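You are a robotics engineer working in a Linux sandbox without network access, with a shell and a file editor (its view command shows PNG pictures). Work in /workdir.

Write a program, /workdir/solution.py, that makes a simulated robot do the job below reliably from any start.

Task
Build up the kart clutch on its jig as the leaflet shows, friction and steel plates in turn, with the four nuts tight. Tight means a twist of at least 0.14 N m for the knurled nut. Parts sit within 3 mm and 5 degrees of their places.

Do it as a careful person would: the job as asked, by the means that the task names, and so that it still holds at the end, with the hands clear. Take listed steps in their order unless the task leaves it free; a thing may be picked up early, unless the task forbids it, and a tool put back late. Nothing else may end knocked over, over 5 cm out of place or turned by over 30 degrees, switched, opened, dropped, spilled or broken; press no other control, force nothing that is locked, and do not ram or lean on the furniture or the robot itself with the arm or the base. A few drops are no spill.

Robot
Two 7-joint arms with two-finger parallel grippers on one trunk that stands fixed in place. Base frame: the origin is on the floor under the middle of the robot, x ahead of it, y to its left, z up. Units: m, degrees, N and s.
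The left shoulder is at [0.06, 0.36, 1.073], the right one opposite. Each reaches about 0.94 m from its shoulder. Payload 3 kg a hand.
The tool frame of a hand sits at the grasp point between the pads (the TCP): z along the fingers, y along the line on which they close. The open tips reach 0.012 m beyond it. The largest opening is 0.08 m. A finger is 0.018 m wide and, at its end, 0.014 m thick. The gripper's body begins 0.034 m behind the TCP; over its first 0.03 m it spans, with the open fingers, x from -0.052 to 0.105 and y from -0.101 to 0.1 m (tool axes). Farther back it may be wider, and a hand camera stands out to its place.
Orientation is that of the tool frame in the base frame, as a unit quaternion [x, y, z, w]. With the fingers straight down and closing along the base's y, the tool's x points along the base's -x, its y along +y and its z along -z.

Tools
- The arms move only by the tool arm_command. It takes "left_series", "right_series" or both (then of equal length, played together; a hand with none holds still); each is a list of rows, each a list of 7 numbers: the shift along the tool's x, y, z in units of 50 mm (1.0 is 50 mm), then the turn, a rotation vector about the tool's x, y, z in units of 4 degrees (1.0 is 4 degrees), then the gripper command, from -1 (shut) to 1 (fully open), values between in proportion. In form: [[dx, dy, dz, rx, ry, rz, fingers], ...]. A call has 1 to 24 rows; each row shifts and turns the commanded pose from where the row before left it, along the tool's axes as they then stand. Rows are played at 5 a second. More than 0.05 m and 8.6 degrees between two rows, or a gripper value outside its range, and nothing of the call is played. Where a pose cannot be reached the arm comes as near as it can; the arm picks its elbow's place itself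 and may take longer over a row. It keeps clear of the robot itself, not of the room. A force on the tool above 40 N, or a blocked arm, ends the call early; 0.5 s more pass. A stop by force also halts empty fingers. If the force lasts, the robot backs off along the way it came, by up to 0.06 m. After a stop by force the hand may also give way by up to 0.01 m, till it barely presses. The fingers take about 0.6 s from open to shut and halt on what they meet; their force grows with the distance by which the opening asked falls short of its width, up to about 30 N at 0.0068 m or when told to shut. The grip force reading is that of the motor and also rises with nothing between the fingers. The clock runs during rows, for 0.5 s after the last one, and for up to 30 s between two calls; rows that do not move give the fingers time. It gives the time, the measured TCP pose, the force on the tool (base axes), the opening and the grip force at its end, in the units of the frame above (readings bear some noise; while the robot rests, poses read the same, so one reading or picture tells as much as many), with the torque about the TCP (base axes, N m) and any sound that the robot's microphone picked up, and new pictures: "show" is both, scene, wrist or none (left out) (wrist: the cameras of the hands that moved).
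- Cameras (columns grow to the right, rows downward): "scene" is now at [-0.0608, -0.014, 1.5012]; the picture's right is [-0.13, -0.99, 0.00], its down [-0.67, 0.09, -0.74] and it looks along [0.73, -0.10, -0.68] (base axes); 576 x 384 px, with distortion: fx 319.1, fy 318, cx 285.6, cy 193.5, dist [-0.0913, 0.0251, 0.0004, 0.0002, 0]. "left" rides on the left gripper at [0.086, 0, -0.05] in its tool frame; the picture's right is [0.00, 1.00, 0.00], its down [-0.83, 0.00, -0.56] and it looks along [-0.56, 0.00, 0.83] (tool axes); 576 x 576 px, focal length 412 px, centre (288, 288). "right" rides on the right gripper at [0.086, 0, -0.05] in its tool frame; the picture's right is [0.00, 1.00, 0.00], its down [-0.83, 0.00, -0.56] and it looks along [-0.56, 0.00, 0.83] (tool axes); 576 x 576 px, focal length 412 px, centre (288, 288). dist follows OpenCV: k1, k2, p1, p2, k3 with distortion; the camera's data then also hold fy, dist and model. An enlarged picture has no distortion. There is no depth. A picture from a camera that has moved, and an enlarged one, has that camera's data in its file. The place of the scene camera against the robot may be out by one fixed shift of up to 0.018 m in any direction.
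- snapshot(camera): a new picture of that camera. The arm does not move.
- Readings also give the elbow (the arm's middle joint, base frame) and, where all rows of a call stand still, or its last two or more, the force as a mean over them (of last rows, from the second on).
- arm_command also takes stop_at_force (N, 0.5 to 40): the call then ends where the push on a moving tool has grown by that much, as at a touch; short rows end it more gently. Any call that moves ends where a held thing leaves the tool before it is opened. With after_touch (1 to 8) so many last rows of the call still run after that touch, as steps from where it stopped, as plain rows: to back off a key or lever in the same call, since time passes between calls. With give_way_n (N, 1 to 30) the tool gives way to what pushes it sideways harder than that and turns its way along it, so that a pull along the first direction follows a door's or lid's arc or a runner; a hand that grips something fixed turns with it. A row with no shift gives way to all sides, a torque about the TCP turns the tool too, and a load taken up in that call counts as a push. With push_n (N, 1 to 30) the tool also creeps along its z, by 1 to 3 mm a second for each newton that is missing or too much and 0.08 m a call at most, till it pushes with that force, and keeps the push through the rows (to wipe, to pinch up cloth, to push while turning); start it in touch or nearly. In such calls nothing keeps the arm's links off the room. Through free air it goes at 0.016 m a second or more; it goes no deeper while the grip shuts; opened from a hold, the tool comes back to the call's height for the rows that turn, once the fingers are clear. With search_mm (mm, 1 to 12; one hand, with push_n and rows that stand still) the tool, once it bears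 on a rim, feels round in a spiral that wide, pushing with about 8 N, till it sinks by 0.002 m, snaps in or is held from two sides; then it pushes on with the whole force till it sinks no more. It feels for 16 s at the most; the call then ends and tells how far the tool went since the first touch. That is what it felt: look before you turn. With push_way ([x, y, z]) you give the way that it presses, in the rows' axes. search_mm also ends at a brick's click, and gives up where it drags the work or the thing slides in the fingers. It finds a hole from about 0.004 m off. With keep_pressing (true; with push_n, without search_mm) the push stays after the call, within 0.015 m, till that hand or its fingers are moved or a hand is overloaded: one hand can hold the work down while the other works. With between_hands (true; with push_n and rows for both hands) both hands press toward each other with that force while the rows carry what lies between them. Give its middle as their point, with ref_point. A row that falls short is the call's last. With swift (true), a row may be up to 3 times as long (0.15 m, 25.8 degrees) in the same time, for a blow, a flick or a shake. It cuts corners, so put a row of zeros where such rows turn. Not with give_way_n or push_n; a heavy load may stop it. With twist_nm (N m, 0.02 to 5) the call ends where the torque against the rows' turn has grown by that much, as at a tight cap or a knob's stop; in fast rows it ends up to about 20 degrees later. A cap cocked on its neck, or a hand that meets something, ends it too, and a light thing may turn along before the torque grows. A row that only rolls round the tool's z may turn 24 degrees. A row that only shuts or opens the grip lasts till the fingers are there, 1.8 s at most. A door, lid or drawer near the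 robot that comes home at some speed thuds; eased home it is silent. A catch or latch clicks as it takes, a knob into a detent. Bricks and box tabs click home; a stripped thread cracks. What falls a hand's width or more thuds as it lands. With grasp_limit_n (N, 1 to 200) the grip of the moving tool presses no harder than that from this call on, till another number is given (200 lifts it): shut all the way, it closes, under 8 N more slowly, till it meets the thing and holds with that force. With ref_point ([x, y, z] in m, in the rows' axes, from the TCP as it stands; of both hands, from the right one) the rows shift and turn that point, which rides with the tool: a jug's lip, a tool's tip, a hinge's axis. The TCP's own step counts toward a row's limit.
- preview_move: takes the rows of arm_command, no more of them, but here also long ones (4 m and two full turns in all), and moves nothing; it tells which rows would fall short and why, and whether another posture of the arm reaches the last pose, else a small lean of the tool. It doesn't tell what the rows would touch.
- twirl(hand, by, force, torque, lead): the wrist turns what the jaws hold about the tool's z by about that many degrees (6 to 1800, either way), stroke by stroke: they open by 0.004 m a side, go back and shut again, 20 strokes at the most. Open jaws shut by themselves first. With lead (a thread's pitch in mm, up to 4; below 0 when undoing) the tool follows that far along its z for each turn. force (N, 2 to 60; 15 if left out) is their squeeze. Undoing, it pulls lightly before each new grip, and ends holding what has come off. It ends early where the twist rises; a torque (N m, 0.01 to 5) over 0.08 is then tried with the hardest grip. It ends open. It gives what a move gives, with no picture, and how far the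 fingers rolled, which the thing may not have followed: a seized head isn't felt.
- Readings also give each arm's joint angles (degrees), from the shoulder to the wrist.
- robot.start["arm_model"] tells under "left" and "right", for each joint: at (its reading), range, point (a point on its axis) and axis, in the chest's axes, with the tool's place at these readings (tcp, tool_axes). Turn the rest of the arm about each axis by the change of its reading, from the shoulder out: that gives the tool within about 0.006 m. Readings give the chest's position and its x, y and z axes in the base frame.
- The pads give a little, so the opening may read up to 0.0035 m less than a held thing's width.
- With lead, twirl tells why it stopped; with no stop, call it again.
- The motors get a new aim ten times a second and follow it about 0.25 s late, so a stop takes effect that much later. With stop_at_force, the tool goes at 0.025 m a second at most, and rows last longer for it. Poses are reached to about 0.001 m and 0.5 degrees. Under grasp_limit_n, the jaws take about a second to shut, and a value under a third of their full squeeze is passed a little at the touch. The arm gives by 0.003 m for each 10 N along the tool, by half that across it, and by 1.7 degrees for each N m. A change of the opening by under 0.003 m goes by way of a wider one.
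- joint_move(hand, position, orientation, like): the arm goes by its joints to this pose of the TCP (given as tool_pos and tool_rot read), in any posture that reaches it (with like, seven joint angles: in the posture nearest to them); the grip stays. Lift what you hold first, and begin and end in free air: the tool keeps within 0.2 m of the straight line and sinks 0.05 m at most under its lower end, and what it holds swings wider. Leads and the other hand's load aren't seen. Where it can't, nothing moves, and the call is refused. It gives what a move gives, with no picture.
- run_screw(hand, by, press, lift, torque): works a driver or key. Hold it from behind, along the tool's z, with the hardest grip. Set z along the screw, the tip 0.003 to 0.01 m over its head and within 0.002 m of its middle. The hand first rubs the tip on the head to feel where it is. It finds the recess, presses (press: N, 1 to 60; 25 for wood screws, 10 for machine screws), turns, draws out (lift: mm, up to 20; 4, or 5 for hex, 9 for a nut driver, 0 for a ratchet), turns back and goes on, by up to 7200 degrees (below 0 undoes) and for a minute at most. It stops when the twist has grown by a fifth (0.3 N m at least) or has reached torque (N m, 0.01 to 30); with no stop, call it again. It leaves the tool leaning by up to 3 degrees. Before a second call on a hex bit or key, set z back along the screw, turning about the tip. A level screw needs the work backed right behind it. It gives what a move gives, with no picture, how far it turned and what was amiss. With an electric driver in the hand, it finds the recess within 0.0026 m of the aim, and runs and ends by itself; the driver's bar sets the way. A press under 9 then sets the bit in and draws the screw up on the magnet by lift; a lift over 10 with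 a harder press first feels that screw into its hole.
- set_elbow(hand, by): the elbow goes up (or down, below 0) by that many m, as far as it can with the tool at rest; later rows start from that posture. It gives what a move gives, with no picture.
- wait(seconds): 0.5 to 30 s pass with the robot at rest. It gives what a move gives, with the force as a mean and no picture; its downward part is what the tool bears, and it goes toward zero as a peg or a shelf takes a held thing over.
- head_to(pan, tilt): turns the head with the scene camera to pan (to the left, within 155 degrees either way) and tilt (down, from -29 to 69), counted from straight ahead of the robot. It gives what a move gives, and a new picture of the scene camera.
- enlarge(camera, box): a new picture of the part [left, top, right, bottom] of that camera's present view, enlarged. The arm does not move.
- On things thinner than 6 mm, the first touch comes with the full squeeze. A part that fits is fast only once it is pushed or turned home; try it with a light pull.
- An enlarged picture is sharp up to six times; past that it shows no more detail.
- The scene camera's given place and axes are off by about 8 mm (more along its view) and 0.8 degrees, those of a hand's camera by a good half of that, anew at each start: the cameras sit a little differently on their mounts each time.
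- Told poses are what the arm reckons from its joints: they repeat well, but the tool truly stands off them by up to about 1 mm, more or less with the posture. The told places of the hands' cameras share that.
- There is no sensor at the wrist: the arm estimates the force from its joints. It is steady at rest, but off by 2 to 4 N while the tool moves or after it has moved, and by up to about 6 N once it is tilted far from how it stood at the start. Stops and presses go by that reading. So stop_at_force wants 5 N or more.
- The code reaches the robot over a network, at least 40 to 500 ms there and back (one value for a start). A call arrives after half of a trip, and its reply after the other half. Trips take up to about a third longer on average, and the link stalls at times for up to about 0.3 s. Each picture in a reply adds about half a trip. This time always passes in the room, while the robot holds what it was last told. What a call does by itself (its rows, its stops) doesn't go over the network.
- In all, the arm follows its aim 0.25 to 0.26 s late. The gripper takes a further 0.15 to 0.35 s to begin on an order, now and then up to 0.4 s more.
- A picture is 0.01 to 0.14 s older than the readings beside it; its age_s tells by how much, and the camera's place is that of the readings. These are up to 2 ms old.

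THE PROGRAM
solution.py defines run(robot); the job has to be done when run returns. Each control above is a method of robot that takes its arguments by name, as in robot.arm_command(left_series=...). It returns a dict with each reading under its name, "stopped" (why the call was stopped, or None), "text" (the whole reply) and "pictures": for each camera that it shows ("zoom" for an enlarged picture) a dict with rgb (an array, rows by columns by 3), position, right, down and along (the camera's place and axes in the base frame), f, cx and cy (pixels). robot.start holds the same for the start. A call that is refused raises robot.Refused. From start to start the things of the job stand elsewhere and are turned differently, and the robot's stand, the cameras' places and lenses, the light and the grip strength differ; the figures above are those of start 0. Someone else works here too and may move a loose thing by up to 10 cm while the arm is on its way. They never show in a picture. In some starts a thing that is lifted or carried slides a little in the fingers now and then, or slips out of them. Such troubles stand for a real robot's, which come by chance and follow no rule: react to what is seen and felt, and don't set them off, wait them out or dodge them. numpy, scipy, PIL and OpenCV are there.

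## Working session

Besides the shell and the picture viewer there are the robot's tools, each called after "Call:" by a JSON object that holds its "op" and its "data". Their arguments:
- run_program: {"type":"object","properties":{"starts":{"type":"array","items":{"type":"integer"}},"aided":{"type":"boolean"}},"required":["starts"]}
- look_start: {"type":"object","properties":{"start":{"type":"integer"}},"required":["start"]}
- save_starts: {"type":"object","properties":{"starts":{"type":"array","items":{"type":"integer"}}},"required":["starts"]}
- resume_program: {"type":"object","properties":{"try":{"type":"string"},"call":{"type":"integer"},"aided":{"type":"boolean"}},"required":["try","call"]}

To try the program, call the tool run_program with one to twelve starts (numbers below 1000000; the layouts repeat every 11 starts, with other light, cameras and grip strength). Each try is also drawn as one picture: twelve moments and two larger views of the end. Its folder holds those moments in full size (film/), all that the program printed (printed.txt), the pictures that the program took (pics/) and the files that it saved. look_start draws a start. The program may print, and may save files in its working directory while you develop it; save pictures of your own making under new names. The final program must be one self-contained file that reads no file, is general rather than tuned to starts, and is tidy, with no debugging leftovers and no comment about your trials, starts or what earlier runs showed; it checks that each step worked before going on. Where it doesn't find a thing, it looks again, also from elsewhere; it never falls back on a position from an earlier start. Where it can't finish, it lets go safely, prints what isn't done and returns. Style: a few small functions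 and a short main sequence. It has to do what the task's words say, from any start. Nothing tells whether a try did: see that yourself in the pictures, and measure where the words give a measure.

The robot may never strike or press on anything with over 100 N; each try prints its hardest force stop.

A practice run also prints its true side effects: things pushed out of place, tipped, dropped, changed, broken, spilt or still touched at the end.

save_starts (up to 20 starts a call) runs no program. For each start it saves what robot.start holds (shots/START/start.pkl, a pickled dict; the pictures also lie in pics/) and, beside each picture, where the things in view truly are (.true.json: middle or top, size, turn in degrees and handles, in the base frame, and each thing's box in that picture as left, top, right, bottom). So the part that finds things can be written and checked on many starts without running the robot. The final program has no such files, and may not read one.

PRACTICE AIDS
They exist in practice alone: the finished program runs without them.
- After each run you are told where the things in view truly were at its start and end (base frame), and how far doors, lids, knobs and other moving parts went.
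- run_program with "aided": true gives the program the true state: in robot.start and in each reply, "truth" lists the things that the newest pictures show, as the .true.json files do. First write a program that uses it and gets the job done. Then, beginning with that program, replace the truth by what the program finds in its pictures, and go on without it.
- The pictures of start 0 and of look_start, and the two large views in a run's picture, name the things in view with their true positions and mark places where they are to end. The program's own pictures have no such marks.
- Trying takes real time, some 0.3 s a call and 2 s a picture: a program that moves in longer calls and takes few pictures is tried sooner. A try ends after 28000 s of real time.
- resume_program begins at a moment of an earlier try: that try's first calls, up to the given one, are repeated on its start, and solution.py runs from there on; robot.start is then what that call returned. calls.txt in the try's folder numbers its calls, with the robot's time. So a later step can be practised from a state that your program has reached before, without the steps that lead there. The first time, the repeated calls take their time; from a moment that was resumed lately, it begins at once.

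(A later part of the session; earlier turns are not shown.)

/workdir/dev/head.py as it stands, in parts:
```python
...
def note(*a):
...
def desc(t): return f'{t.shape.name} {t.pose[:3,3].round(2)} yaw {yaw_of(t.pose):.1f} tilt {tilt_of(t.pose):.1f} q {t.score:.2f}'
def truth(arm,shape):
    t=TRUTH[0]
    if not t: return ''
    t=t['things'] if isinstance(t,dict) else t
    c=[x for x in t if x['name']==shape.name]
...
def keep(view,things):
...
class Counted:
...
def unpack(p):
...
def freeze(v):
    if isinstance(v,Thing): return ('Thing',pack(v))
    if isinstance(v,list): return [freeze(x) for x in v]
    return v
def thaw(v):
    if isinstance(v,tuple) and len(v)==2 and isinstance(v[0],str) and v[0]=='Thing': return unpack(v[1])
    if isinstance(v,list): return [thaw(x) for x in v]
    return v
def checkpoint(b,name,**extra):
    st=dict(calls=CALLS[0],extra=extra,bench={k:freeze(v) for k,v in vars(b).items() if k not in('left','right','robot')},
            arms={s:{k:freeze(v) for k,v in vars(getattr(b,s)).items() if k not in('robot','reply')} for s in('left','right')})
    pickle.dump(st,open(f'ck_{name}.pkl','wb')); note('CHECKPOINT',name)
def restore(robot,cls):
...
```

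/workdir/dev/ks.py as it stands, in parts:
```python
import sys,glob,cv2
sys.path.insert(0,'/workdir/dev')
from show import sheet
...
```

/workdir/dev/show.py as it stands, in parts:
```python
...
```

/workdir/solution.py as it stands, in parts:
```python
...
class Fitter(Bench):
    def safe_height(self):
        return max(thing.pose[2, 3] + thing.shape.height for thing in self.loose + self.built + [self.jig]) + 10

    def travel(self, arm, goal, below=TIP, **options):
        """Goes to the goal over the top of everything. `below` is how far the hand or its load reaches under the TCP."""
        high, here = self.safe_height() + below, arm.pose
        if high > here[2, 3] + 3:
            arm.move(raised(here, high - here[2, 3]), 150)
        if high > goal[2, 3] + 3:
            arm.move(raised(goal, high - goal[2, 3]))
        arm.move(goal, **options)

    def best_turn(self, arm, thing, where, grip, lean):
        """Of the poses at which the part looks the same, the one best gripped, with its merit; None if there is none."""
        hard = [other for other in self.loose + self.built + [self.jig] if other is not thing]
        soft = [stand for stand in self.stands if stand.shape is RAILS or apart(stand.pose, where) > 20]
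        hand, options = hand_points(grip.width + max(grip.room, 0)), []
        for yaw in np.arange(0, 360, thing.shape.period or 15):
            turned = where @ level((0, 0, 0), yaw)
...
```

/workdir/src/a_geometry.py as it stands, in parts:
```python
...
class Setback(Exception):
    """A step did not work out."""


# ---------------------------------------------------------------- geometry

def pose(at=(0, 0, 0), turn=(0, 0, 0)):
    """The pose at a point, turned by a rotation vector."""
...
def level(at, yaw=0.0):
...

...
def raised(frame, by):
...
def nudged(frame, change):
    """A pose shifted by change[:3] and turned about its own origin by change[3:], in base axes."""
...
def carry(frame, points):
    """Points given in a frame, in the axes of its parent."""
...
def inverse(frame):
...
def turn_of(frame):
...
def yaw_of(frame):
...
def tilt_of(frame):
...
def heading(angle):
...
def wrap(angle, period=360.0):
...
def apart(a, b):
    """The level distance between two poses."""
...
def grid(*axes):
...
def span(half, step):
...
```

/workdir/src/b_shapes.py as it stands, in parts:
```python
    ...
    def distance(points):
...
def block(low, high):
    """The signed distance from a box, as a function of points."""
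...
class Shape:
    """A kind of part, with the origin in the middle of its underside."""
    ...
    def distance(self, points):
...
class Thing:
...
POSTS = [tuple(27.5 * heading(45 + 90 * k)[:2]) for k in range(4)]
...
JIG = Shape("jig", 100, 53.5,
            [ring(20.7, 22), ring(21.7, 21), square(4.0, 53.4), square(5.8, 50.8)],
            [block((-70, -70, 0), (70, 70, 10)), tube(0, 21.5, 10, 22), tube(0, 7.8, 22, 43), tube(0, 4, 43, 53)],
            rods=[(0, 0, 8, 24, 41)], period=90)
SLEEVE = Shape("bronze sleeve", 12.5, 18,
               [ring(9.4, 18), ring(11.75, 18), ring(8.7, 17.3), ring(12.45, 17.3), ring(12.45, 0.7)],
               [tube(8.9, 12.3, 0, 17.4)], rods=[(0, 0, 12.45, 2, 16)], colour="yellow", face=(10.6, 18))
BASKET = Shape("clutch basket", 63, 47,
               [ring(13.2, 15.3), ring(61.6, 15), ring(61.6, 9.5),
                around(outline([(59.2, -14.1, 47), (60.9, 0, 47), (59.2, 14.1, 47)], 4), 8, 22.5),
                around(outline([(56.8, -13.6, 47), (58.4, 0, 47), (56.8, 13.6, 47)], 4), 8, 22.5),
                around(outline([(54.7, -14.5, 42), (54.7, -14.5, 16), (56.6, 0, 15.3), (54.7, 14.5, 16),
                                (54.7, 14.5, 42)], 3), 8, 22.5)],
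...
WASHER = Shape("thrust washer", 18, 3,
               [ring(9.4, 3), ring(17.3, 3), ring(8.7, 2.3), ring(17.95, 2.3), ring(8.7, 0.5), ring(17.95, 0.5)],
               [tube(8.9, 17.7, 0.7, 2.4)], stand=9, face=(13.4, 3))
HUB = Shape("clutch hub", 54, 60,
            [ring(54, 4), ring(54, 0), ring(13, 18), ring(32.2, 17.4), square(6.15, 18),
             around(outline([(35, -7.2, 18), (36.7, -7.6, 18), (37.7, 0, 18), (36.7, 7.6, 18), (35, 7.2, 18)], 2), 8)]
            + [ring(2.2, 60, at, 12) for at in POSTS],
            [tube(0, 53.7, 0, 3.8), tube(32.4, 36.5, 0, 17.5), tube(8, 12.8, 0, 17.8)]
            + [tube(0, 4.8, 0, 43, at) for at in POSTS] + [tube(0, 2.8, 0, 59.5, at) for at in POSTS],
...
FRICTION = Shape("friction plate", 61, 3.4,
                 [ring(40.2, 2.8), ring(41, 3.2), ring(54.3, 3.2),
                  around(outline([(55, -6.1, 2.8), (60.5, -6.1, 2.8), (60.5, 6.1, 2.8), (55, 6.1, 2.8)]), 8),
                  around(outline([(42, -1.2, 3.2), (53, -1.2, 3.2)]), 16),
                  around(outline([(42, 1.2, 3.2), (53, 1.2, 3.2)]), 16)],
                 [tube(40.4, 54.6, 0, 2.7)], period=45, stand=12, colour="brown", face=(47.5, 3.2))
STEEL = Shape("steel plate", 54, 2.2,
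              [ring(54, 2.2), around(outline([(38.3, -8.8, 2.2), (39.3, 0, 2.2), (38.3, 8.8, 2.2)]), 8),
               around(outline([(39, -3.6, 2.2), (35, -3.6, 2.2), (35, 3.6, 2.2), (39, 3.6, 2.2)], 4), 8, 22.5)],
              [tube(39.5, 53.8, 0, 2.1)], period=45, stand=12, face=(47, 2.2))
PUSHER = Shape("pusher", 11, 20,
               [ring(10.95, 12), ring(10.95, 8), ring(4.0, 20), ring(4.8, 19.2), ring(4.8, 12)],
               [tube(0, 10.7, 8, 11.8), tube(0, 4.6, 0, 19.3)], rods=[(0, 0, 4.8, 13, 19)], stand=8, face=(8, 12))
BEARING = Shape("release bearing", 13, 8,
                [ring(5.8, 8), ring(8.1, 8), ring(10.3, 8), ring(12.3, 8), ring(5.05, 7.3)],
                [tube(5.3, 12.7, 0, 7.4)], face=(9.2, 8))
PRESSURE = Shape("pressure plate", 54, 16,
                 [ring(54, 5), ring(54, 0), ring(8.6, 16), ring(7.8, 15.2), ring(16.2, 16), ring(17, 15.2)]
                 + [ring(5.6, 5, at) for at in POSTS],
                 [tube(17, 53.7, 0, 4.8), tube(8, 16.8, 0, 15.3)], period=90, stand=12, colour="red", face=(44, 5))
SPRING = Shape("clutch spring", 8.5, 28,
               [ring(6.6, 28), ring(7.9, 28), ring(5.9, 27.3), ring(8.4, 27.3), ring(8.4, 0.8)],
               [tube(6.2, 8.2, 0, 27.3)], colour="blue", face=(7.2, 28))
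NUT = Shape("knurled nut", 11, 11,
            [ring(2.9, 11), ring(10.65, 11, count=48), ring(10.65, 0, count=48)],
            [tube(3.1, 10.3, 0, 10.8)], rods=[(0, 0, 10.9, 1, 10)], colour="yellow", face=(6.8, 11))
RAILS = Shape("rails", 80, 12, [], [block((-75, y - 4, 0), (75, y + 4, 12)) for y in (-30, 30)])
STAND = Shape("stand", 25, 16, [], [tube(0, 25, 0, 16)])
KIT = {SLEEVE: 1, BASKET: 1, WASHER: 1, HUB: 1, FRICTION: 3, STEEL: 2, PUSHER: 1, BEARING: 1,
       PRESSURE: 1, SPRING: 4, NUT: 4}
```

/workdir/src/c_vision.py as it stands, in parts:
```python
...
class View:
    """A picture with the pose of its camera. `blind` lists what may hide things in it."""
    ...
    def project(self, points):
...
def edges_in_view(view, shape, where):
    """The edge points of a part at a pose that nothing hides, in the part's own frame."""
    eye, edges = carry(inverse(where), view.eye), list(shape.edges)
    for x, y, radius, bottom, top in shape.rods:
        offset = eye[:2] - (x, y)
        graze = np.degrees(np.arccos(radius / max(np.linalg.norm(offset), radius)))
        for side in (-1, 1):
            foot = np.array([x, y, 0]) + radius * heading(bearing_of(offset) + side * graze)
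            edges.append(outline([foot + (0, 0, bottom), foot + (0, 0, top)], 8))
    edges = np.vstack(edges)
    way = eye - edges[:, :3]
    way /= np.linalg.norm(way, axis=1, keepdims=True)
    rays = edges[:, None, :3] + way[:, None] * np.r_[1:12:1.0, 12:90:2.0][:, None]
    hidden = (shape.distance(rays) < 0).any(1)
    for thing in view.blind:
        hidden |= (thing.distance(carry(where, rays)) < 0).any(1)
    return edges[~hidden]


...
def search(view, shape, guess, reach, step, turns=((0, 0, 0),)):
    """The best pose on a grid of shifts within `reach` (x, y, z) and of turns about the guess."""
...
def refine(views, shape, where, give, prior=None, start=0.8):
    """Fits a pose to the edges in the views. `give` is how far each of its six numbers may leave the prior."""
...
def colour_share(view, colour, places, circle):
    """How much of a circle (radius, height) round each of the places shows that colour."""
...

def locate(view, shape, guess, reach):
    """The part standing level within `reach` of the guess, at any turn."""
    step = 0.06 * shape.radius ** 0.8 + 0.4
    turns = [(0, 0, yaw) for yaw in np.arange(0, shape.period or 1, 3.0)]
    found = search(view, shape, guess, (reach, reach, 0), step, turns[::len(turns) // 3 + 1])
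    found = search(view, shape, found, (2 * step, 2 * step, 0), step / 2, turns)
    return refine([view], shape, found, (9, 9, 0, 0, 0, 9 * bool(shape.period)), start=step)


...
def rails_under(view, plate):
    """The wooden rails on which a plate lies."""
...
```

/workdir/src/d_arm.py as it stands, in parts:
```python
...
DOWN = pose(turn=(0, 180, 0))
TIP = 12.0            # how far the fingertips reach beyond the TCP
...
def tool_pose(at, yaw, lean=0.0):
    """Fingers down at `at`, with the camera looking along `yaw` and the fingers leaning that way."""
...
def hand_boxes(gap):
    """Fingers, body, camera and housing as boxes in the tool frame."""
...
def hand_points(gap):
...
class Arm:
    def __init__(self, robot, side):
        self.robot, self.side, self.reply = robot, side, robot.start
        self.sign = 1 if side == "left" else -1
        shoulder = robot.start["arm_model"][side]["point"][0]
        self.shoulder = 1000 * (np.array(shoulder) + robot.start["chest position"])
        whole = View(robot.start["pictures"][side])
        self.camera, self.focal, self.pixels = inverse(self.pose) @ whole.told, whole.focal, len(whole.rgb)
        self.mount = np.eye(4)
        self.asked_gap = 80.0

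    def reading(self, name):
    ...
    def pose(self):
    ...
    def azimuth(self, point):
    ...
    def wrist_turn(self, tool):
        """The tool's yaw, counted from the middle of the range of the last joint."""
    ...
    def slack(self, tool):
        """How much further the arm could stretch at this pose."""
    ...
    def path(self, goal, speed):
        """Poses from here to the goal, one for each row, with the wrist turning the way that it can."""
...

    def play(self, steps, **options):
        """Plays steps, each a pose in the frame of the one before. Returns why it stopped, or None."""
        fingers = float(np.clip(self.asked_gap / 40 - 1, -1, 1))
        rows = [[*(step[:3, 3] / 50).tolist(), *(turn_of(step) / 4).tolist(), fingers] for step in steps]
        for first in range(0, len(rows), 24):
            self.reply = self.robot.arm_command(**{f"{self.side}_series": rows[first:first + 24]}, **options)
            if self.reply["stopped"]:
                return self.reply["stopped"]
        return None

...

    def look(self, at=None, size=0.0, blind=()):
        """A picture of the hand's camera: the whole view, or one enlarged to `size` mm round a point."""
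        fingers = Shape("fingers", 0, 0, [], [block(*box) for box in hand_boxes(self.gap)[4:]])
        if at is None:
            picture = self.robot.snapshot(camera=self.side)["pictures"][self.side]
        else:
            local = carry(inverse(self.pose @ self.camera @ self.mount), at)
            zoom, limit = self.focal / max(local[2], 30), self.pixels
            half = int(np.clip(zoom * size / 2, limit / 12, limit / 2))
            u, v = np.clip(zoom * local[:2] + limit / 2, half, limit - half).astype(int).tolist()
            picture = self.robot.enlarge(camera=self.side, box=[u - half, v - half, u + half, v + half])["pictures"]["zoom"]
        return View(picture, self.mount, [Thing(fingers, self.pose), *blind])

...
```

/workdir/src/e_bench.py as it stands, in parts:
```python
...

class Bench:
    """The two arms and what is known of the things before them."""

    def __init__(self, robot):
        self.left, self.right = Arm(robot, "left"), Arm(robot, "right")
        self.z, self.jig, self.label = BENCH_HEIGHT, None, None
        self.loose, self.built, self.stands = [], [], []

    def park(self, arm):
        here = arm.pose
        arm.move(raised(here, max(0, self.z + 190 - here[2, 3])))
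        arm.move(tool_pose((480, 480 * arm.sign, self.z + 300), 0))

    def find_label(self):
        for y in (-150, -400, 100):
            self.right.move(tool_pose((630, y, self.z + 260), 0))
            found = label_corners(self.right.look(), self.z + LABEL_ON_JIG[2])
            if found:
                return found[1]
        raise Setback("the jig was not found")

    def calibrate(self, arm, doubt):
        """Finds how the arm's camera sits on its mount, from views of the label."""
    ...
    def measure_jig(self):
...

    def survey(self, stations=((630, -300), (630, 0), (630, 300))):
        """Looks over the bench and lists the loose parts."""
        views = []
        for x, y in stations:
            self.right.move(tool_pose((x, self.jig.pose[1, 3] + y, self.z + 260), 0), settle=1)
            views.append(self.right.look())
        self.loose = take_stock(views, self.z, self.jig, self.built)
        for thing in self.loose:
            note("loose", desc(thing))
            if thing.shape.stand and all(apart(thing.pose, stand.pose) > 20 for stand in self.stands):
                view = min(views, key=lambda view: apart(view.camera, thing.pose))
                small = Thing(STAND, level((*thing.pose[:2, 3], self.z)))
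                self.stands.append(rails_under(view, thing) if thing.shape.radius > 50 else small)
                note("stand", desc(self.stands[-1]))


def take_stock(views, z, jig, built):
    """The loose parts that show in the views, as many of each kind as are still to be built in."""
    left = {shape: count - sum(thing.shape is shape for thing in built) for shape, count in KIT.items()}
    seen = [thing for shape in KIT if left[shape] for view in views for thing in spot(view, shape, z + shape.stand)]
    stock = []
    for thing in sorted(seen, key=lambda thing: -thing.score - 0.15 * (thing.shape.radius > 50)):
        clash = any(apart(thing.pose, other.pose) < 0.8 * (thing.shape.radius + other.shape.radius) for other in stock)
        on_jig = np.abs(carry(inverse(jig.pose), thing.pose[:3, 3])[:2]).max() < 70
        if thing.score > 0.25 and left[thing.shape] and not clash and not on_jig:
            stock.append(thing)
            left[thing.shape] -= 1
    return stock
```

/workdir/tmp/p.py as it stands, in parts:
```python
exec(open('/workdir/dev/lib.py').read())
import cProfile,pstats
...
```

```bash
cd /workdir && python3 - <<'E'
s=open('src/c_vision.py').read()
s=s.replace("np.r_[1:12:1.0, 12:90:2.0]","np.r_[1:12:1.0, 12:90:2.0, 90:170:6.0]")
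s=s.replace('''def locate(view, shape, guess, reach):''','''def locate(view, shape, guess, reach):''')
open('src/c_vision.py','w').write(s)

s=open('src/d_arm.py').read()
a=s.index("    def play("); b=s.index("    def look(")
s=s[:a]+'''    def play(self, poses, gaps=None, **options):
        """Goes through the poses, one for each row after the first. Tells whether a stop that was asked for came."""
        gaps = gaps or [self.asked_gap] * (len(poses) - 1)
        steps = [inverse(a) @ b for a, b in zip(poses, poses[1:])]
        rows = [[*(step[:3, 3] / 50).tolist(), *(turn_of(step) / 4).tolist(), gap / 40 - 1] for step, gap in zip(steps, gaps)]
        self.asked_gap = gaps[-1]
        for first in range(0, len(rows), 24):
            self.reply = self.robot.arm_command(**{f"{self.side}_series": rows[first:first + 24]}, **options)
            why = self.reply["stopped"]
            if why and ("left the tool" in why or not options.keys() - {"swift"}):
                raise Setback(f"the {self.side} arm was {why}")
            if why:
                return True
        return False

    def move(self, goal, speed=230.0, settle=0, **options):
        """Goes straight to the goal at `speed` mm/s. Tells whether a stop that was asked for came."""
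        stopped = self.play(self.path(goal, speed) + [goal] * settle, **options)
        if not stopped and np.linalg.norm(self.pose[:3, 3] - goal[:3, 3]) > 15:
            raise Setback(f"the {self.side} arm fell short")
        return stopped

    def feel(self, goal):
        """Goes gently toward the goal, as far as it can without pushing."""
        return self.move(goal, settle=2, stop_at_force=6)

    def line_up(self, goal):
        """Goes gently to the goal, and comes again from a little higher if the tool ends beside it."""
        for tries_left in (2, 1, 0):
            if self.feel(goal) or apart(self.pose, goal) < 0.7 or not tries_left:
                return
            note("line up", self.pose[:3, 3] - goal[:3, 3])
            self.move(raised(goal, 4), 60)

    def set_gap(self, gap):
        self.play([self.pose] * 2, [gap])

'''+s[b:]
open('src/d_arm.py','w').write(s)

s=open('src/e_bench.py').read()
a=s.index("    def survey("); b=s.index("def take_stock")
s=s[:a]+'''    def survey(self, stations=STATIONS[0]):
        """Looks over the bench and lists the loose parts and the stands that they lie on."""
        self.right.asked_gap, self.views = 80, []
        for x, y, yaw, lean in stations:
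            self.travel(self.right, tool_pose((*self.jig.pose[:2, 3] + (x, y), self.z + 260), yaw, lean), settle=1)
            self.views.append(self.right.look(blind=self.built))
        self.loose = take_stock(self.views, self.z, self.jig, self.built)
        note("survey", len(self.loose) + len(self.built), [(t.shape.name[-6:], *t.pose[:2, 3].round().astype(int).tolist(), round(float(t.score), 2)) for t in self.loose])
        for thing in self.loose:
            if thing.shape.stand and all(apart(thing.pose, stand.pose) > 20 for stand in self.stands):
                small = Thing(STAND, level((*thing.pose[:2, 3], self.z)))
                self.stands.append(rails_under(self.view_of(thing.pose), thing) if thing.shape.radius > 50 else small)

    def view_of(self, where):
        return min(self.views, key=lambda view: apart(view.camera, where))

    def find(self, shape):
        """The loose part of that kind nearest to the right arm. Looks again, from elsewhere, if none is known."""
        for stations in (None, *STATIONS):
            if stations:
                self.survey(stations)
            things = [thing for thing in self.loose if thing.shape is shape]
            if things:
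                return min(things, key=lambda thing: np.linalg.norm(thing.pose[:2, 3] - self.right.shoulder[:2]))
        raise Missing(f"no {shape.name} was found")

    def free_places(self, thing):
        """Where a part could be set down, the nearest first: on empty rails if it is a plate, then on the bare bench."""
        shape, others = thing.shape, [other for other in self.loose if other is not thing]
        places = [raised(stand.pose, RAILS.height) for stand in self.stands if stand.shape is RAILS and shape.stand > 10]
        spots = grid(span(280, 20), span(440, 20), [0]) + self.jig.pose[:3, 3]
        for spot_at in sorted(spots, key=lambda at: np.linalg.norm(at - thing.pose[:3, 3])):
            place = level(spot_at, yaw_of(thing.pose))
            circles = [(share * (shape.radius + 12), 0) for share in (0.3, 0.6, 0.8, 1)]
            if all(colour_share(self.view_of(place), "bench", spot_at, circle)[0] > 0.9 for circle in circles):
                places.append(place)
        return [place for place in places
                if np.linalg.norm(place[:2, 3] - self.right.shoulder[:2]) < 785
                and apart(place, self.jig.pose) > 140 + shape.radius / 2 and apart(place, thing.pose) > 20
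                and all(apart(place, other.pose) > shape.radius + other.shape.radius + 18 for other in others)]


'''+s[b:]
s=s.replace('''

class Bench:''','''STATIONS = [[(-205, -300, 0, 0), (-205, 0, 0, 0), (-205, 300, 0, 0)],
            [(-120, 230, -20, -12), (-120, -60, 15, -12), (-120, -330, 0, -12)]]


class Bench:''')
s=s.replace("self.loose, self.built, self.stands = [], [], []","self.loose, self.built, self.stands, self.views = [], [], [], []")
a=s.index("    def park("); b=s.index("    def find_label")
s=s[:a]+'''    def safe_height(self):
        """A height over the top of everything."""
        tops = [thing.pose[2, 3] + thing.shape.height for thing in self.loose + self.built]
        return max(tops + [self.z + HUB.height]) + 10

    def travel(self, arm, goal, below=TIP, **options):
        """Goes up, across and down to the goal. `below` is how far the hand or its load reaches under the TCP."""
        high, here = self.safe_height() + below, arm.pose
        if high > here[2, 3] + 3:
            arm.move(raised(here, high - here[2, 3]), 150)
        if high > goal[2, 3] + 3:
            arm.move(raised(goal, high - goal[2, 3]))
        arm.move(goal, 230 if goal[2, 3] > high - 3 else 120, **options)

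    def park(self, arm):
        self.travel(arm, tool_pose((480, 480 * arm.sign, self.z + 300), 0), below=70)

'''+s[b:]
open('src/e_bench.py','w').write(s)

s=open('src/a_geometry.py').read()
s=s.replace('''    """A step did not work out."""
''','''    """A step did not work out."""


class Missing(Setback):
    """A step cannot be done, however often it is tried."""
''')
open('src/a_geometry.py','w').write(s)
E
cat > src/f_handling.py <<'E'
# ---------------------------------------------------------------- taking and placing

@dataclass
class Grip:
    """How a kind of part is held. Heights count from its underside."""
    width: float         # the opening of the fingers on it
    tip: float           # the height of the fingertips
    middle: float        # the height of the middle of the contact
    yaw: float = 0.0     # the tool's yaw against the part's
    at: tuple = (0, 0)   # where on the part, seen from above
    room: float = 12.0   # how much wider the fingers stand before they grip; below 0 for a grip from inside

    def tool(self, lean):
        """The tool's pose in the part's frame."""
        cos, sin, _ = heading(lean)
        rise = self.tip + TIP * cos + 9 * abs(sin)
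        return level((*self.at, 0), self.yaw) @ tool_pose(((self.middle - rise) * sin / cos, 0, rise), 0, lean)


GRIPS = {SLEEVE: Grip(24.2, 5, 12), BASKET: Grip(5.8, 27, 37, yaw=22.5, at=58.8 * heading(-67.5)[:2], room=15),
         WASHER: Grip(34.5, -1, 1.5), HUB: Grip(64.5, 25, 34, yaw=45), FRICTION: Grip(53, -2, 1.5, room=-11),
         STEEL: Grip(52, -2, 1, room=-13), PUSHER: Grip(8.6, 13, 17), BEARING: Grip(24.8, 1.5, 5),
         PRESSURE: Grip(33.4, 6.5, 12), SPRING: Grip(16, 14, 21, room=10), NUT: Grip(20.5, 2, 7, room=10)}
FAR_GRIPS = {HUB: [Grip(9.5, 25, 35, yaw=yaw, at=POSTS[0], room=10) for yaw in (15, 45, 75)],
             PRESSURE: [Grip(33.4, 6.5, 12, yaw=yaw) for yaw in range(0, 90, 15)]}
LEANS, FAR_LEANS = (0, 4, 7, 10, 14, 18), (0, 7, 14, 21, 28, 35, -14, -21, -28, -35, -42)


@dataclass
class Plan:
    """How a part is to be moved: with what grip, from which pose and to which."""
    arm: Arm
    thing: Thing
    grip: Grip
    lean: float
    start: np.ndarray
    end: np.ndarray
    merit: float


def clearance(points, things):
    near = [thing for thing in things
            if np.linalg.norm(points[:, :2] - thing.pose[:2, 3], axis=1).min() < thing.shape.radius + 10]
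    return min([thing.distance(points).min() for thing in near], default=10.0)


def best_turn(bench, arm, thing, where, grip, lean):
    """Of the poses at which the part looks the same, the one best gripped, with its merit; None if there is none."""
    hard = [other for other in bench.loose + bench.built + [bench.jig] if other is not thing]
    soft = [stand for stand in bench.stands if stand.shape is RAILS or apart(stand.pose, where) > 20]
    hand, options = hand_points(grip.width + max(grip.room, 0)), []
    for yaw in np.arange(0, 360, thing.shape.period or 15):
        turned = where @ level((0, 0, 0), yaw)
        tool = turned @ grip.tool(lean)
        points = carry(raised(tool, 2), hand)
        if arm.reaches(tool) and points[hand[:, 2] < -25, 2].min() > bench.z + 16:
            room = clearance(points, hard)
            comfort = min(arm.slack(tool), 20) / 6 - abs(arm.wrist_turn(tool) - 47 * arm.sign) / 120
            options += [(min(room, 6) + min(clearance(points, soft), 3) + comfort, turned)] if room > 1 else []
    return max(options, key=lambda option: option[0], default=None)


def make_plan(bench, arms, thing, start, end, grips, leans):
    """The best way of taking a part from one pose to another, or None."""
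    plans = []
    for arm, grip, lean in itertools.product(arms, grips, leans):
        take = best_turn(bench, arm, thing, start, grip, lean)
        put = take and best_turn(bench, arm, thing, end, grip, lean)
        if put:
            plans.append(Plan(arm, thing, grip, lean, take[1], put[1], take[0] + put[0] - abs(lean) / 5))
    return max(plans, key=lambda plan: plan.merit, default=None)


def close_up(arm, shape, where, margin, blind=()):
    return arm.look(carry(where, (0, 0, shape.height / 2)), 2.3 * shape.radius + shape.height / 2 + margin, blind)


def holds(plan):
    return abs(plan.arm.gap - plan.grip.width) < 2.5


def pick(bench, plan):
    """Takes a last look at the part and grips it. Returns its pose in the tool frame."""
    arm, shape, grip = plan.arm, plan.thing.shape, plan.grip
    note("PICK", shape.name, arm.side, "lean", plan.lean, "merit", plan.merit, "yaws", *[round(yaw_of(w @ grip.tool(0) @ DOWN)) for w in (plan.start, plan.end)])
    over_top = shape.height - grip.tip
    tallest = max(thing.shape.height for thing in bench.loose)
    arm.asked_gap = min(2 * shape.radius + 25, 80)
    bench.travel(arm, raised(plan.start @ grip.tool(plan.lean), max(over_top + 30, tallest - grip.tip + 8)), settle=2)
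    view = close_up(arm, shape, plan.start, 16, bench.built)
    found = locate(view, shape, plan.start, 6)
    keep(view, [found]); note("hover", desc(found), found.pose[:3, 3] - plan.start[:3, 3], truth(arm, shape))
    if found.score < 0.42:
        raise Setback(f"the {shape.name} is not where it was")
    plan.start = level(found.pose[:3, 3], yaw_of(plan.start) + wrap(yaw_of(found.pose) - yaw_of(plan.start), shape.period or 360))
    tool = plan.start @ grip.tool(plan.lean)
    arm.asked_gap = grip.width + grip.room
    arm.line_up(raised(tool, over_top + 3))
    arm.feel(tool)
    if arm.pose[2, 3] > tool[2, 3] + 3:
        raise Setback(f"the fingers met something beside the {shape.name}")
    arm.set_gap(0 if grip.room > 0 else 80)
    note("shut", arm.gap, arm.reading("gripper_force"), arm.pose[:3, 3] - tool[:3, 3], arm.force)
    if not holds(plan):
        arm.set_gap(grip.width + grip.room)
        raise Setback(f"the fingers missed the {shape.name}")
    bench.loose.remove(plan.thing)
    held = inverse(arm.pose) @ plan.start
    held[1, 3] = inverse(grip.tool(plan.lean))[1, 3]
    return held


def look_in_hand(plan, held):
    """How the part now sits in the fingers, where it may have slid or tipped."""
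    arm, shape, guess = plan.arm, plan.thing.shape, plan.arm.pose @ held
    if not holds(plan):
        raise Setback(f"the {shape.name} slipped out of the fingers")
    view, fits = close_up(arm, shape, guess, 14), []
    for tip in (0, -4, 4, -9, 9):
        prior = nudged(guess, np.r_[0, 0, 0, tip * arm.pose[:3, 1]])
        found = search(view, shape, prior, (0.6, 0.6, 8), 0.3)
        fits.append(refine([view], shape, found, (0.4, 0.4, 2.5, 1.5, 1.5, 2 * bool(shape.period)), prior, 0.6))
        if fits[0].score > 0.5:
            break
    seen = max(fits, key=lambda fit: fit.score + 0.05 * (fit is fits[0]))
    keep(view, [seen]); note("in hand", desc(seen), seen.pose[:3, 3] - guess[:3, 3], turn_of(seen.pose @ inverse(guess)), truth(arm, shape))
    if seen.score < 0.35 or tilt_of(seen.pose @ inverse(guess)) > 6:
        raise Setback(f"the {shape.name} sits badly in the fingers")
    return inverse(arm.pose) @ seen.pose


def bring_over(bench, plan, held, where):
    tool = where @ inverse(held)
    bench.travel(plan.arm, raised(tool, bench.safe_height() - where[2, 3]), tool[2, 3] - where[2, 3], settle=2)


def lower(bench, plan, held, entry, slack):
    """Carries the part over and lowers it to within `slack` of the end pose. `entry` is where it must be in line."""
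    arm = plan.arm
    for attempt in range(3):
        bring_over(bench, plan, held, plan.end)
        held = look_in_hand(plan, held)
        tool = plan.end @ inverse(held)
        arm.line_up(raised(tool, entry + 2))
        arm.feel(raised(tool, -0.5))
        note("lowered", arm.pose[:3, 3] - tool[:3, 3], arm.force)
        if arm.pose[2, 3] > tool[2, 3] + slack and attempt:
            arm.play([arm.pose] * 4, push_n=8, search_mm=3, push_way=(-arm.pose[2, :3]).tolist())
            arm.feel(raised(arm.pose, tool[2, 3] - 0.5 - arm.pose[2, 3]))
            note("searched", arm.pose[:3, 3] - tool[:3, 3], arm.force)
        if arm.pose[2, 3] < tool[2, 3] + slack and holds(plan):
            return held
    raise Setback(f"the {plan.thing.shape.name} did not go into its place")


def let_go(plan, gap=None):
    plan.arm.set_gap(gap or plan.grip.width + plan.grip.room)
    plan.arm.move(raised(plan.arm.pose, 45), 120)
    plan.arm.set_gap(80)


def transfer(bench, plan, entry, slack):
    """Takes the part and lowers it to the plan's end, still held. If that fails, it is put back where it lay."""
    held = pick(bench, plan)
    try:
        return lower(bench, plan, held, entry, slack)
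    except Setback:
        if holds(plan):
            bring_over(bench, plan, held, plan.start)
            plan.arm.feel(raised(plan.start @ inverse(held), -2))
            let_go(plan)
        raise


def bring_nearer(bench, thing, end, leans):
    """Moves a part that the right hand cannot build in from where it lies to a place from where it can."""
    shape, grip = thing.shape, GRIPS[thing.shape]
    for place in bench.free_places(thing)[:30]:
        if make_plan(bench, [bench.right], thing, place, end, [grip], leans):
            plan = make_plan(bench, [bench.left, bench.right], thing, thing.pose, place, FAR_GRIPS.get(shape, [grip]), FAR_LEANS)
            if plan:
                break
    else:
        raise Setback(f"the {shape.name} is out of reach")
    if plan.arm is bench.left:
        bench.park(bench.right)
    try:
        transfer(bench, plan, 3, 3)
        let_go(plan)
        bench.loose.append(Thing(shape, plan.end))
    finally:
        if plan.arm is bench.left:
            bench.park(bench.left)
    return bench.loose[-1]


E
cat > src/g_nuts.py <<'E'
# ---------------------------------------------------------------- the nuts

PITCH = 1.0           # of the studs' thread
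THREAD = 6.0          # how far a nut runs down it
NUT_GAP = 25.5        # an opening that frees a nut and still passes its neighbours
TIGHT = 0.14          # N m


def stroke_range(arm, axis, lean):
    """The yaws between which the hand can turn a nut without leaving its reach; None if there are none."""
    def reaches(yaw):
        return arm.reaches(level(axis, yaw) @ GRIPS[NUT].tool(lean))

    ahead = arm.azimuth(axis)
    ends = [list(itertools.takewhile(reaches, ahead + np.arange(0, limit, 2 * np.sign(limit)))) for limit in (-98, 194)]
    return (ends[0][-1], ends[1][-1]) if ends[0] else None


def nut_lean(arm, axis):
    """The least lean that gives the hand a good stroke on this stud."""
    for lean in (0, 10, 12, 15, 18):
        stroke = stroke_range(arm, axis, lean)
        if stroke and stroke[1] - stroke[0] > 105:
            return lean
    raise Missing("a stud is out of reach")


def screw_down(plan, held):
    """Turns a nut that sits on its stud, stroke by stroke, until it resists and the pads slide round it."""
    arm, axis = plan.arm, (plan.arm.pose @ held)[:3, 3]
    low, high = stroke_range(arm, axis - (0, 0, THREAD), plan.lean)
    per_row, turned, resisted = (18 if plan.lean else 24), 0.0, 0.0

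    def tool(yaw, turned):
        return level(axis - (0, 0, min(turned / 360 * PITCH, THREAD)), yaw) @ plan.grip.tool(plan.lean)

    def yaw_now():
        return arm.wrist_turn(arm.pose) + arm.azimuth(axis) - 47 * arm.sign

    def arc(start, end, step):
        """Poses round the stud; going forward, they follow the nut down."""
        yaws = np.linspace(start, end, int(np.ceil(abs(end - start) / step)) + 1)
        return [tool(yaw, turned + max(start - yaw, 0)) for yaw in yaws]

    def resists():
        arm.set_gap(0)
        stops = [arm.play(arc(yaw_now(), yaw_now() - 15, 5), twist_nm=TIGHT) for _ in range(3)]
        note("test", round(turned), stops, arm.gap)
        return sum(stops) >= 2

    while resisted < 150:
        if turned > 360 * (THREAD / PITCH + 5):
            raise Missing("a nut does not get tight")
        tight = turned > 360 * (THREAD / PITCH - 0.5) and (resisted or resists())
        start = yaw_now()
        poses = arc(start, min(low, start - 5), per_row)
        arm.play([poses[0], *poses, poses[-1]], [0] * len(poses) + [NUT_GAP], swift=True)
        turned += start - yaw_now()
        resisted += (start - yaw_now()) * bool(tight)
        note("stroke", round(turned), arm.pose[:3, 3] - tool(yaw_now(), turned)[:3, 3], arm.force, arm.gap)
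        if resisted < 150:
            arm.play([arm.pose] + arc(yaw_now(), high, 22)[1:], swift=True)


E
cat > src/h_main.py <<'E'
# ---------------------------------------------------------------- the job

@dataclass
class Step:
    """A part and its place on the jig. Heights are those of its underside over the bench."""
    shape: Shape
    seat: float
    entry: float           # where it has to be in line
    release: float = 0.0   # where the hand stops lowering it, if that is not its seat
    at: tuple = (0, 0)


STEPS = [Step(SLEEVE, 22, 54), Step(BASKET, 22, 54), Step(WASHER, 40, 54), Step(HUB, 43, 54),
         *(Step(shape, seat, 69, 63.5) for shape, seat in zip([FRICTION, STEEL] * 3, (46.9, 50.2, 52.5, 55.7, 58.1))),
         Step(PUSHER, 52.8, 61), Step(BEARING, 65, 73), Step(PRESSURE, 61.4, 88),
         *(Step(SPRING, 66.4, 88, at=POSTS[k]) for k in (0, 3, 1, 2)),
         *(Step(NUT, 93.8, 103, 93.8 + THREAD, at=POSTS[k]) for k in (0, 2, 3, 1))]


def seat_of(bench, step):
    """Where the part belongs: friction plates go by the basket, all that comes after the hub by the hub."""
    guide = BASKET if step.shape is FRICTION else HUB
    base = next((thing.pose for thing in bench.built if thing.shape is guide), bench.jig.pose)
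    yaw = yaw_of(bench.jig.pose) + wrap(yaw_of(base) - yaw_of(bench.jig.pose), guide.period)
    return level((*base[:2, 3], bench.z), yaw) @ level((*step.at, step.seat))


def check_seat(bench, step):
    """Looks at the clutch, follows up how basket and hub have turned, and returns the part as found at its place."""
    shape, seat, arm = step.shape, seat_of(bench, step), bench.right
    view = arm.look(carry(bench.jig.pose, (0, 0, max(step.seat, 45))), 140)
    fingers = view.blind
    view.blind = fingers + bench.built + [bench.jig]
    tries = [refine([view], shape, start, (0.5, 0.5, 2, 1.5, 1.5, 3 * bool(shape.period)), raised(seat, start[2, 3] - seat[2, 3]))
             for start in (seat, search(view, shape, raised(seat, 12), (0.8, 0.8, 14), 0.4))]
    found = max(tries, key=lambda thing: thing.score + 0.08 * (thing is tries[0]))
    note("seat", desc(found), found.pose[:3, 3] - seat[:3, 3], [round(float(t.score), 2) for t in tries], truth(arm, shape))
    for thing in bench.built:
        if thing.shape in (BASKET, HUB):
            view.blind = fingers + [other for other in bench.built + [found] if other is not thing]
            again = refine([view], thing.shape, thing.pose, (0.4, 0.4, 0.05, 0.1, 0.1, 2), start=1.5)
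            note("  again", desc(again), again.pose[:3, 3] - thing.pose[:3, 3])
            thing.pose = again.pose if again.score > 0.3 else thing.pose
    view.blind = fingers + bench.built + [bench.jig]
    keep(view, [found])
    return found


def is_seated(bench, step, found):
    return found.score > 0.35 and abs(found.pose[2, 3] - bench.z - step.seat) < 1.5 and tilt_of(found.pose) < 2.5


def fit(bench, step):
    """Fetches one part and builds it in."""
    shape, arm, seat = step.shape, bench.right, seat_of(bench, step)
    release = step.release or step.seat
    end, leans = raised(seat, release - step.seat), [nut_lean(arm, seat[:3, 3])] if shape is NUT else LEANS
    thing = bench.find(shape)
    plan = make_plan(bench, [arm], thing, thing.pose, end, [GRIPS[shape]], leans)
    if not plan:
        thing = bring_nearer(bench, thing, end, leans)
        plan = make_plan(bench, [arm], thing, thing.pose, end, [GRIPS[shape]], leans)
    held = transfer(bench, plan, step.entry - release, 1.2 if shape is NUT else 4.5)
    if shape is NUT:
        screw_down(plan, held)
    let_go(plan, NUT_GAP if shape is NUT else None)
    found = check_seat(bench, step)
    if not is_seated(bench, step, found):
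        raise Missing(f"the {shape.name} is not seated")
    bench.built.append(found)


def fit_patiently(bench, step):
    for tries_left in range(5, -1, -1):
        try:
            return fit(bench, step)
        except Setback as trouble:
            if isinstance(trouble, Missing) or not tries_left:
                raise
            print(f"{trouble}; looking again")
            note("SETBACK")
            bench.survey()


def run(robot):
    robot = Counted(robot)
    bench = Bench(robot)
    try:
        bench.park(bench.left)
        bench.measure_jig()
        bench.park(bench.right)
        bench.calibrate(bench.left, 1.0)
        bench.park(bench.left)
        for step in STEPS:
            fit_patiently(bench, step)
            checkpoint(bench, str(len(bench.built)))
        print("The clutch is built up and its four nuts are tight.")
    except Setback as trouble:
        print(f"Stopped, as {trouble}. Not done:", ", ".join(step.shape.name for step in STEPS[len(bench.built):]))
    bench.park(bench.right)


E
python3 - <<'E'
s=open('/workdir/dev/head.py').read()
s=s.replace('''    if isinstance(v,list): return [freeze(x) for x in v]
''','''    if isinstance(v,View): return ('View',dict(told=v.told,camera=v.camera,png=cv2.imencode('.jpg',v.rgb)[1],f=v.focal,centre=v.centre))
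    if isinstance(v,list): return [freeze(x) for x in v]
''')
s=s.replace('''    if isinstance(v,list): return [thaw(x) for x in v]
''','''    if isinstance(v,tuple) and len(v)==2 and isinstance(v[0],str) and v[0]=='View': return review(dict(v[1],rgb=cv2.imdecode(v[1]['png'],1)))
    if isinstance(v,list): return [thaw(x) for x in v]
''')
s+='''def review(d):
    t=d['told']
    return View(dict(right=t[:3,0],down=t[:3,1],along=t[:3,2],position=t[:3,3]/1000,rgb=d['rgb'],f=d['f'],cx=d['centre'][0]+.5,cy=d['centre'][1]+.5),inverse(t)@d['camera'])
'''
s=s.replace("; note('CHECKPOINT',name)","; note('CK',name)")
open('/workdir/dev/head.py','w').write(s)
E
cat > dev/lib.py <<'E'
import glob, json, pickle, os, sys, time
sys.path.insert(0,'/workdir/dev')
from show import sheet
exec(''.join(open(f).read() for f in sorted(glob.glob('/workdir/src/*.py'))+['/workdir/dev/head.py']))
def load(run,n):
    f=[x for x in glob.glob(f'/workdir/runs/{run}*/pics/{n:03d}_*.png')][0]
    p={k:(np.array(v) if isinstance(v,list) else v) for k,v in json.load(open(f[:-4]+'.json')).items()}
    p['rgb']=cv2.imread(f)[...,::-1].copy(); return p
def kept(f):
    d=pickle.load(open(f,'rb')); v=review(d)
    side=0 if (inverse(d['tool'])@d['told'])[0,3]>0 and d.get('side')=='left' else 1
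    v.blind=[Thing(Shape('fingers',0,0,[],[block(*b) for b in hand_boxes(d['gap'][side])[4:]]),d['tool'])]+[unpack(p) for p in d['blind']]
    return v,[unpack(p) for p in d['things']]
def draw(view,things,gain=1.3,k=1):
    im=np.clip(view.rgb*gain,0,255).astype(np.uint8)
    if k!=1: im=cv2.resize(im,None,fx=k,fy=k,interpolation=cv2.INTER_CUBIC)
    for t in things:
        e=edges_in_view(view,t.shape,t.pose)
        for u in view.project(carry(t.pose,e[:,:3])):
            if np.abs(u).max()<2000: cv2.circle(im,tuple(int(round(x)) for x in ((u+.5)*k-.5)*16),12,(255,0,255),-1,cv2.LINE_AA,4)
    return im
E
cat > dev/plans.py <<'E'
# offline check that each part of each layout has a plan
exec(open('/workdir/dev/lib.py').read())
class R: pass
byname={s.name:s for s in KIT}
for s in map(int,sys.argv[1:]):
    r=R(); r.start=pickle.load(open(f'/workdir/shots/{s}/start.pkl','rb')); b=Bench(r); b.z=740; b.jig=Thing(JIG,level((835,-170,740)))
    b.views=[View(r.start['pictures']['right'])]
    for c in ('scene','right','left'):
        for t in json.load(open(f'/workdir/shots/{s}/pics/000_{c}.true.json'))['things']:
            if t['name'] in byname:
                sh=byname[t['name']]; p=level((*np.array(t['centre'][:2])*1000,740+sh.stand),t['yaw'])
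                if all(apart(p,o.pose)>5 for o in b.loose):
                    b.loose.append(Thing(sh,p))
                    if sh.stand: b.stands.append(Thing(RAILS,level((*p[:2,3],740),t['yaw'])) if sh.radius>50 else Thing(STAND,level((*p[:2,3],740))))
    b.free_places0=b.free_places
    out=[]; t0=time.time()
    for step in STEPS:
        shape=step.shape; seat=seat_of(b,step); end=raised(seat,(step.release or step.seat)-step.seat)
        leans=[nut_lean(b.right,seat[:3,3])] if shape is NUT else LEANS
        ts=[t for t in b.loose if t.shape is shape]
        if ts:
            th=b.find(shape); p=make_plan(b,[b.right],th,th.pose,end,[GRIPS[shape]],leans); txt=''
            if not p:
                txt='NONE'
                for k,place in enumerate(b.free_places(th)[:30]):
                    p=make_plan(b,[b.right],th,place,end,[GRIPS[shape]],leans)
                    q=p and make_plan(b,[b.left,b.right],th,th.pose,place,FAR_GRIPS.get(shape,[GRIPS[shape]]),FAR_LEANS)
                    if q: txt=f'<{k}{q.arm.side[0]}{q.lean}/{q.merit:.0f}>'; break
            out.append(f"{shape.name.split()[-1 if shape.name[-2:]!='te' else 0][:4]}{txt}"+(f'{p.lean}/{p.merit:.0f}' if p else '')); b.loose.remove(th)
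        b.built.append(Thing(shape,seat))
    print(s,' '.join(out),round(time.time()-t0),flush=True)
E
python3 dev/plans.py 0 1 2 3 4 5 > tmp/p1.txt 2>&1 & python3 dev/plans.py 6 7 8 9 10 > tmp/p2.txt 2>&1; wait; cat tmp/p1.txt tmp/p2.txt
```

```text
0 slee7/23 bask0/24 wash7/21 hubNONE fric7/20 stee7/20 fric18/15 stee7/20 fric<0l7/22>7/20 push4/21 bear7/22 pres<0l-35/13>7/23 spri14/21 spri10/21 spri4/23 spri0/24 3
1 slee7/21 bask0/24 wash7/21 hub18/17 fric7/20 stee7/20 fric18/17 stee7/20 fric<0l7/21>7/20 push4/20 bear14/18 pres<0l28/18>7/23 spri14/21 spri10/21 spri4/23 spri0/24 3
2 slee7/23 bask0/24 wash7/21 hub<0r-21/17>7/21 fric7/20 stee7/20 fric18/15 stee7/20 fric<0l7/22>7/20 push4/21 bear4/22 pres<0l28/17>7/23 spri14/21 spri10/21 spri18/19 spri0/24 3
3 sleeNONE7/23 bask0/24 wash7/21 hub18/19 fric7/20 stee7/20 fric18/18 stee7/20 fric<0l0/24>7/20 push4/21 bear14/13 pres<0l21/20>7/23 spri14/21 spri10/21 spri4/23 spri4/23 11
4 slee7/23 bask0/24 wash7/21 hub7/21 fric7/20 stee7/20 fric<0l0/24>7/20 stee7/20 fric<0l21/20>7/20 push7/20 bear4/21 pres<0l-35/13>7/23 spri14/21 spri10/21 spri4/23 spri0/24 3
5 slee7/23 bask0/24 wash7/21 hub7/21 fric7/20 stee7/20 fric<0l0/24>7/20 stee7/20 fric<0l14/21>7/20 push4/21 bear<0r-28/16>4/22 pres<0r28/16>7/23 spri14/21 spri10/21 spri4/23 spri0/24 4
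6 slee7/23 bask0/24 wash7/21 hub10/20 fric7/20 stee7/20 fric18/16 stee7/20 fric<0l14/22>7/20 push4/21 bear4/22 pres<0l28/19>7/23 spri14/21 spri10/21 spri4/23 spri18/20 3
7 slee7/23 bask0/24 wash7/21 hub18/16 fric7/20 stee7/20 fric18/14 stee7/20 fric<0l7/22>7/20 push4/21 bearNONE4/22 pres<0r28/17>7/23 spri14/21 spri10/21 spri4/23 spri0/24 16
8 slee7/23 bask0/24 wash7/21 hub7/21 fric7/20 stee7/20 fric10/19 stee7/20 fric<0l7/23>7/20 push7/20 bear4/22 pres<0l21/20>7/23 spri14/21 spri10/21 spri4/23 spri0/24 4
9 slee7/23 bask0/24 wash7/21 hub7/21 fric7/20 stee7/20 fric14/18 stee7/20 fric<0l7/23>7/20 push7/20 bear<0r-28/13>4/22 pres<0l-35/14>7/23 spri14/21 spri10/21 spri4/23 spri14/21 4
10 slee7/22 bask0/24 wash7/21 hubNONE fric7/20 stee7/20 fric14/18 stee7/20 fric<0l7/23>7/20 push4/21 bear18/15 pres18/18 spri14/21 spri10/21 spri4/23 spri0/24 3
```

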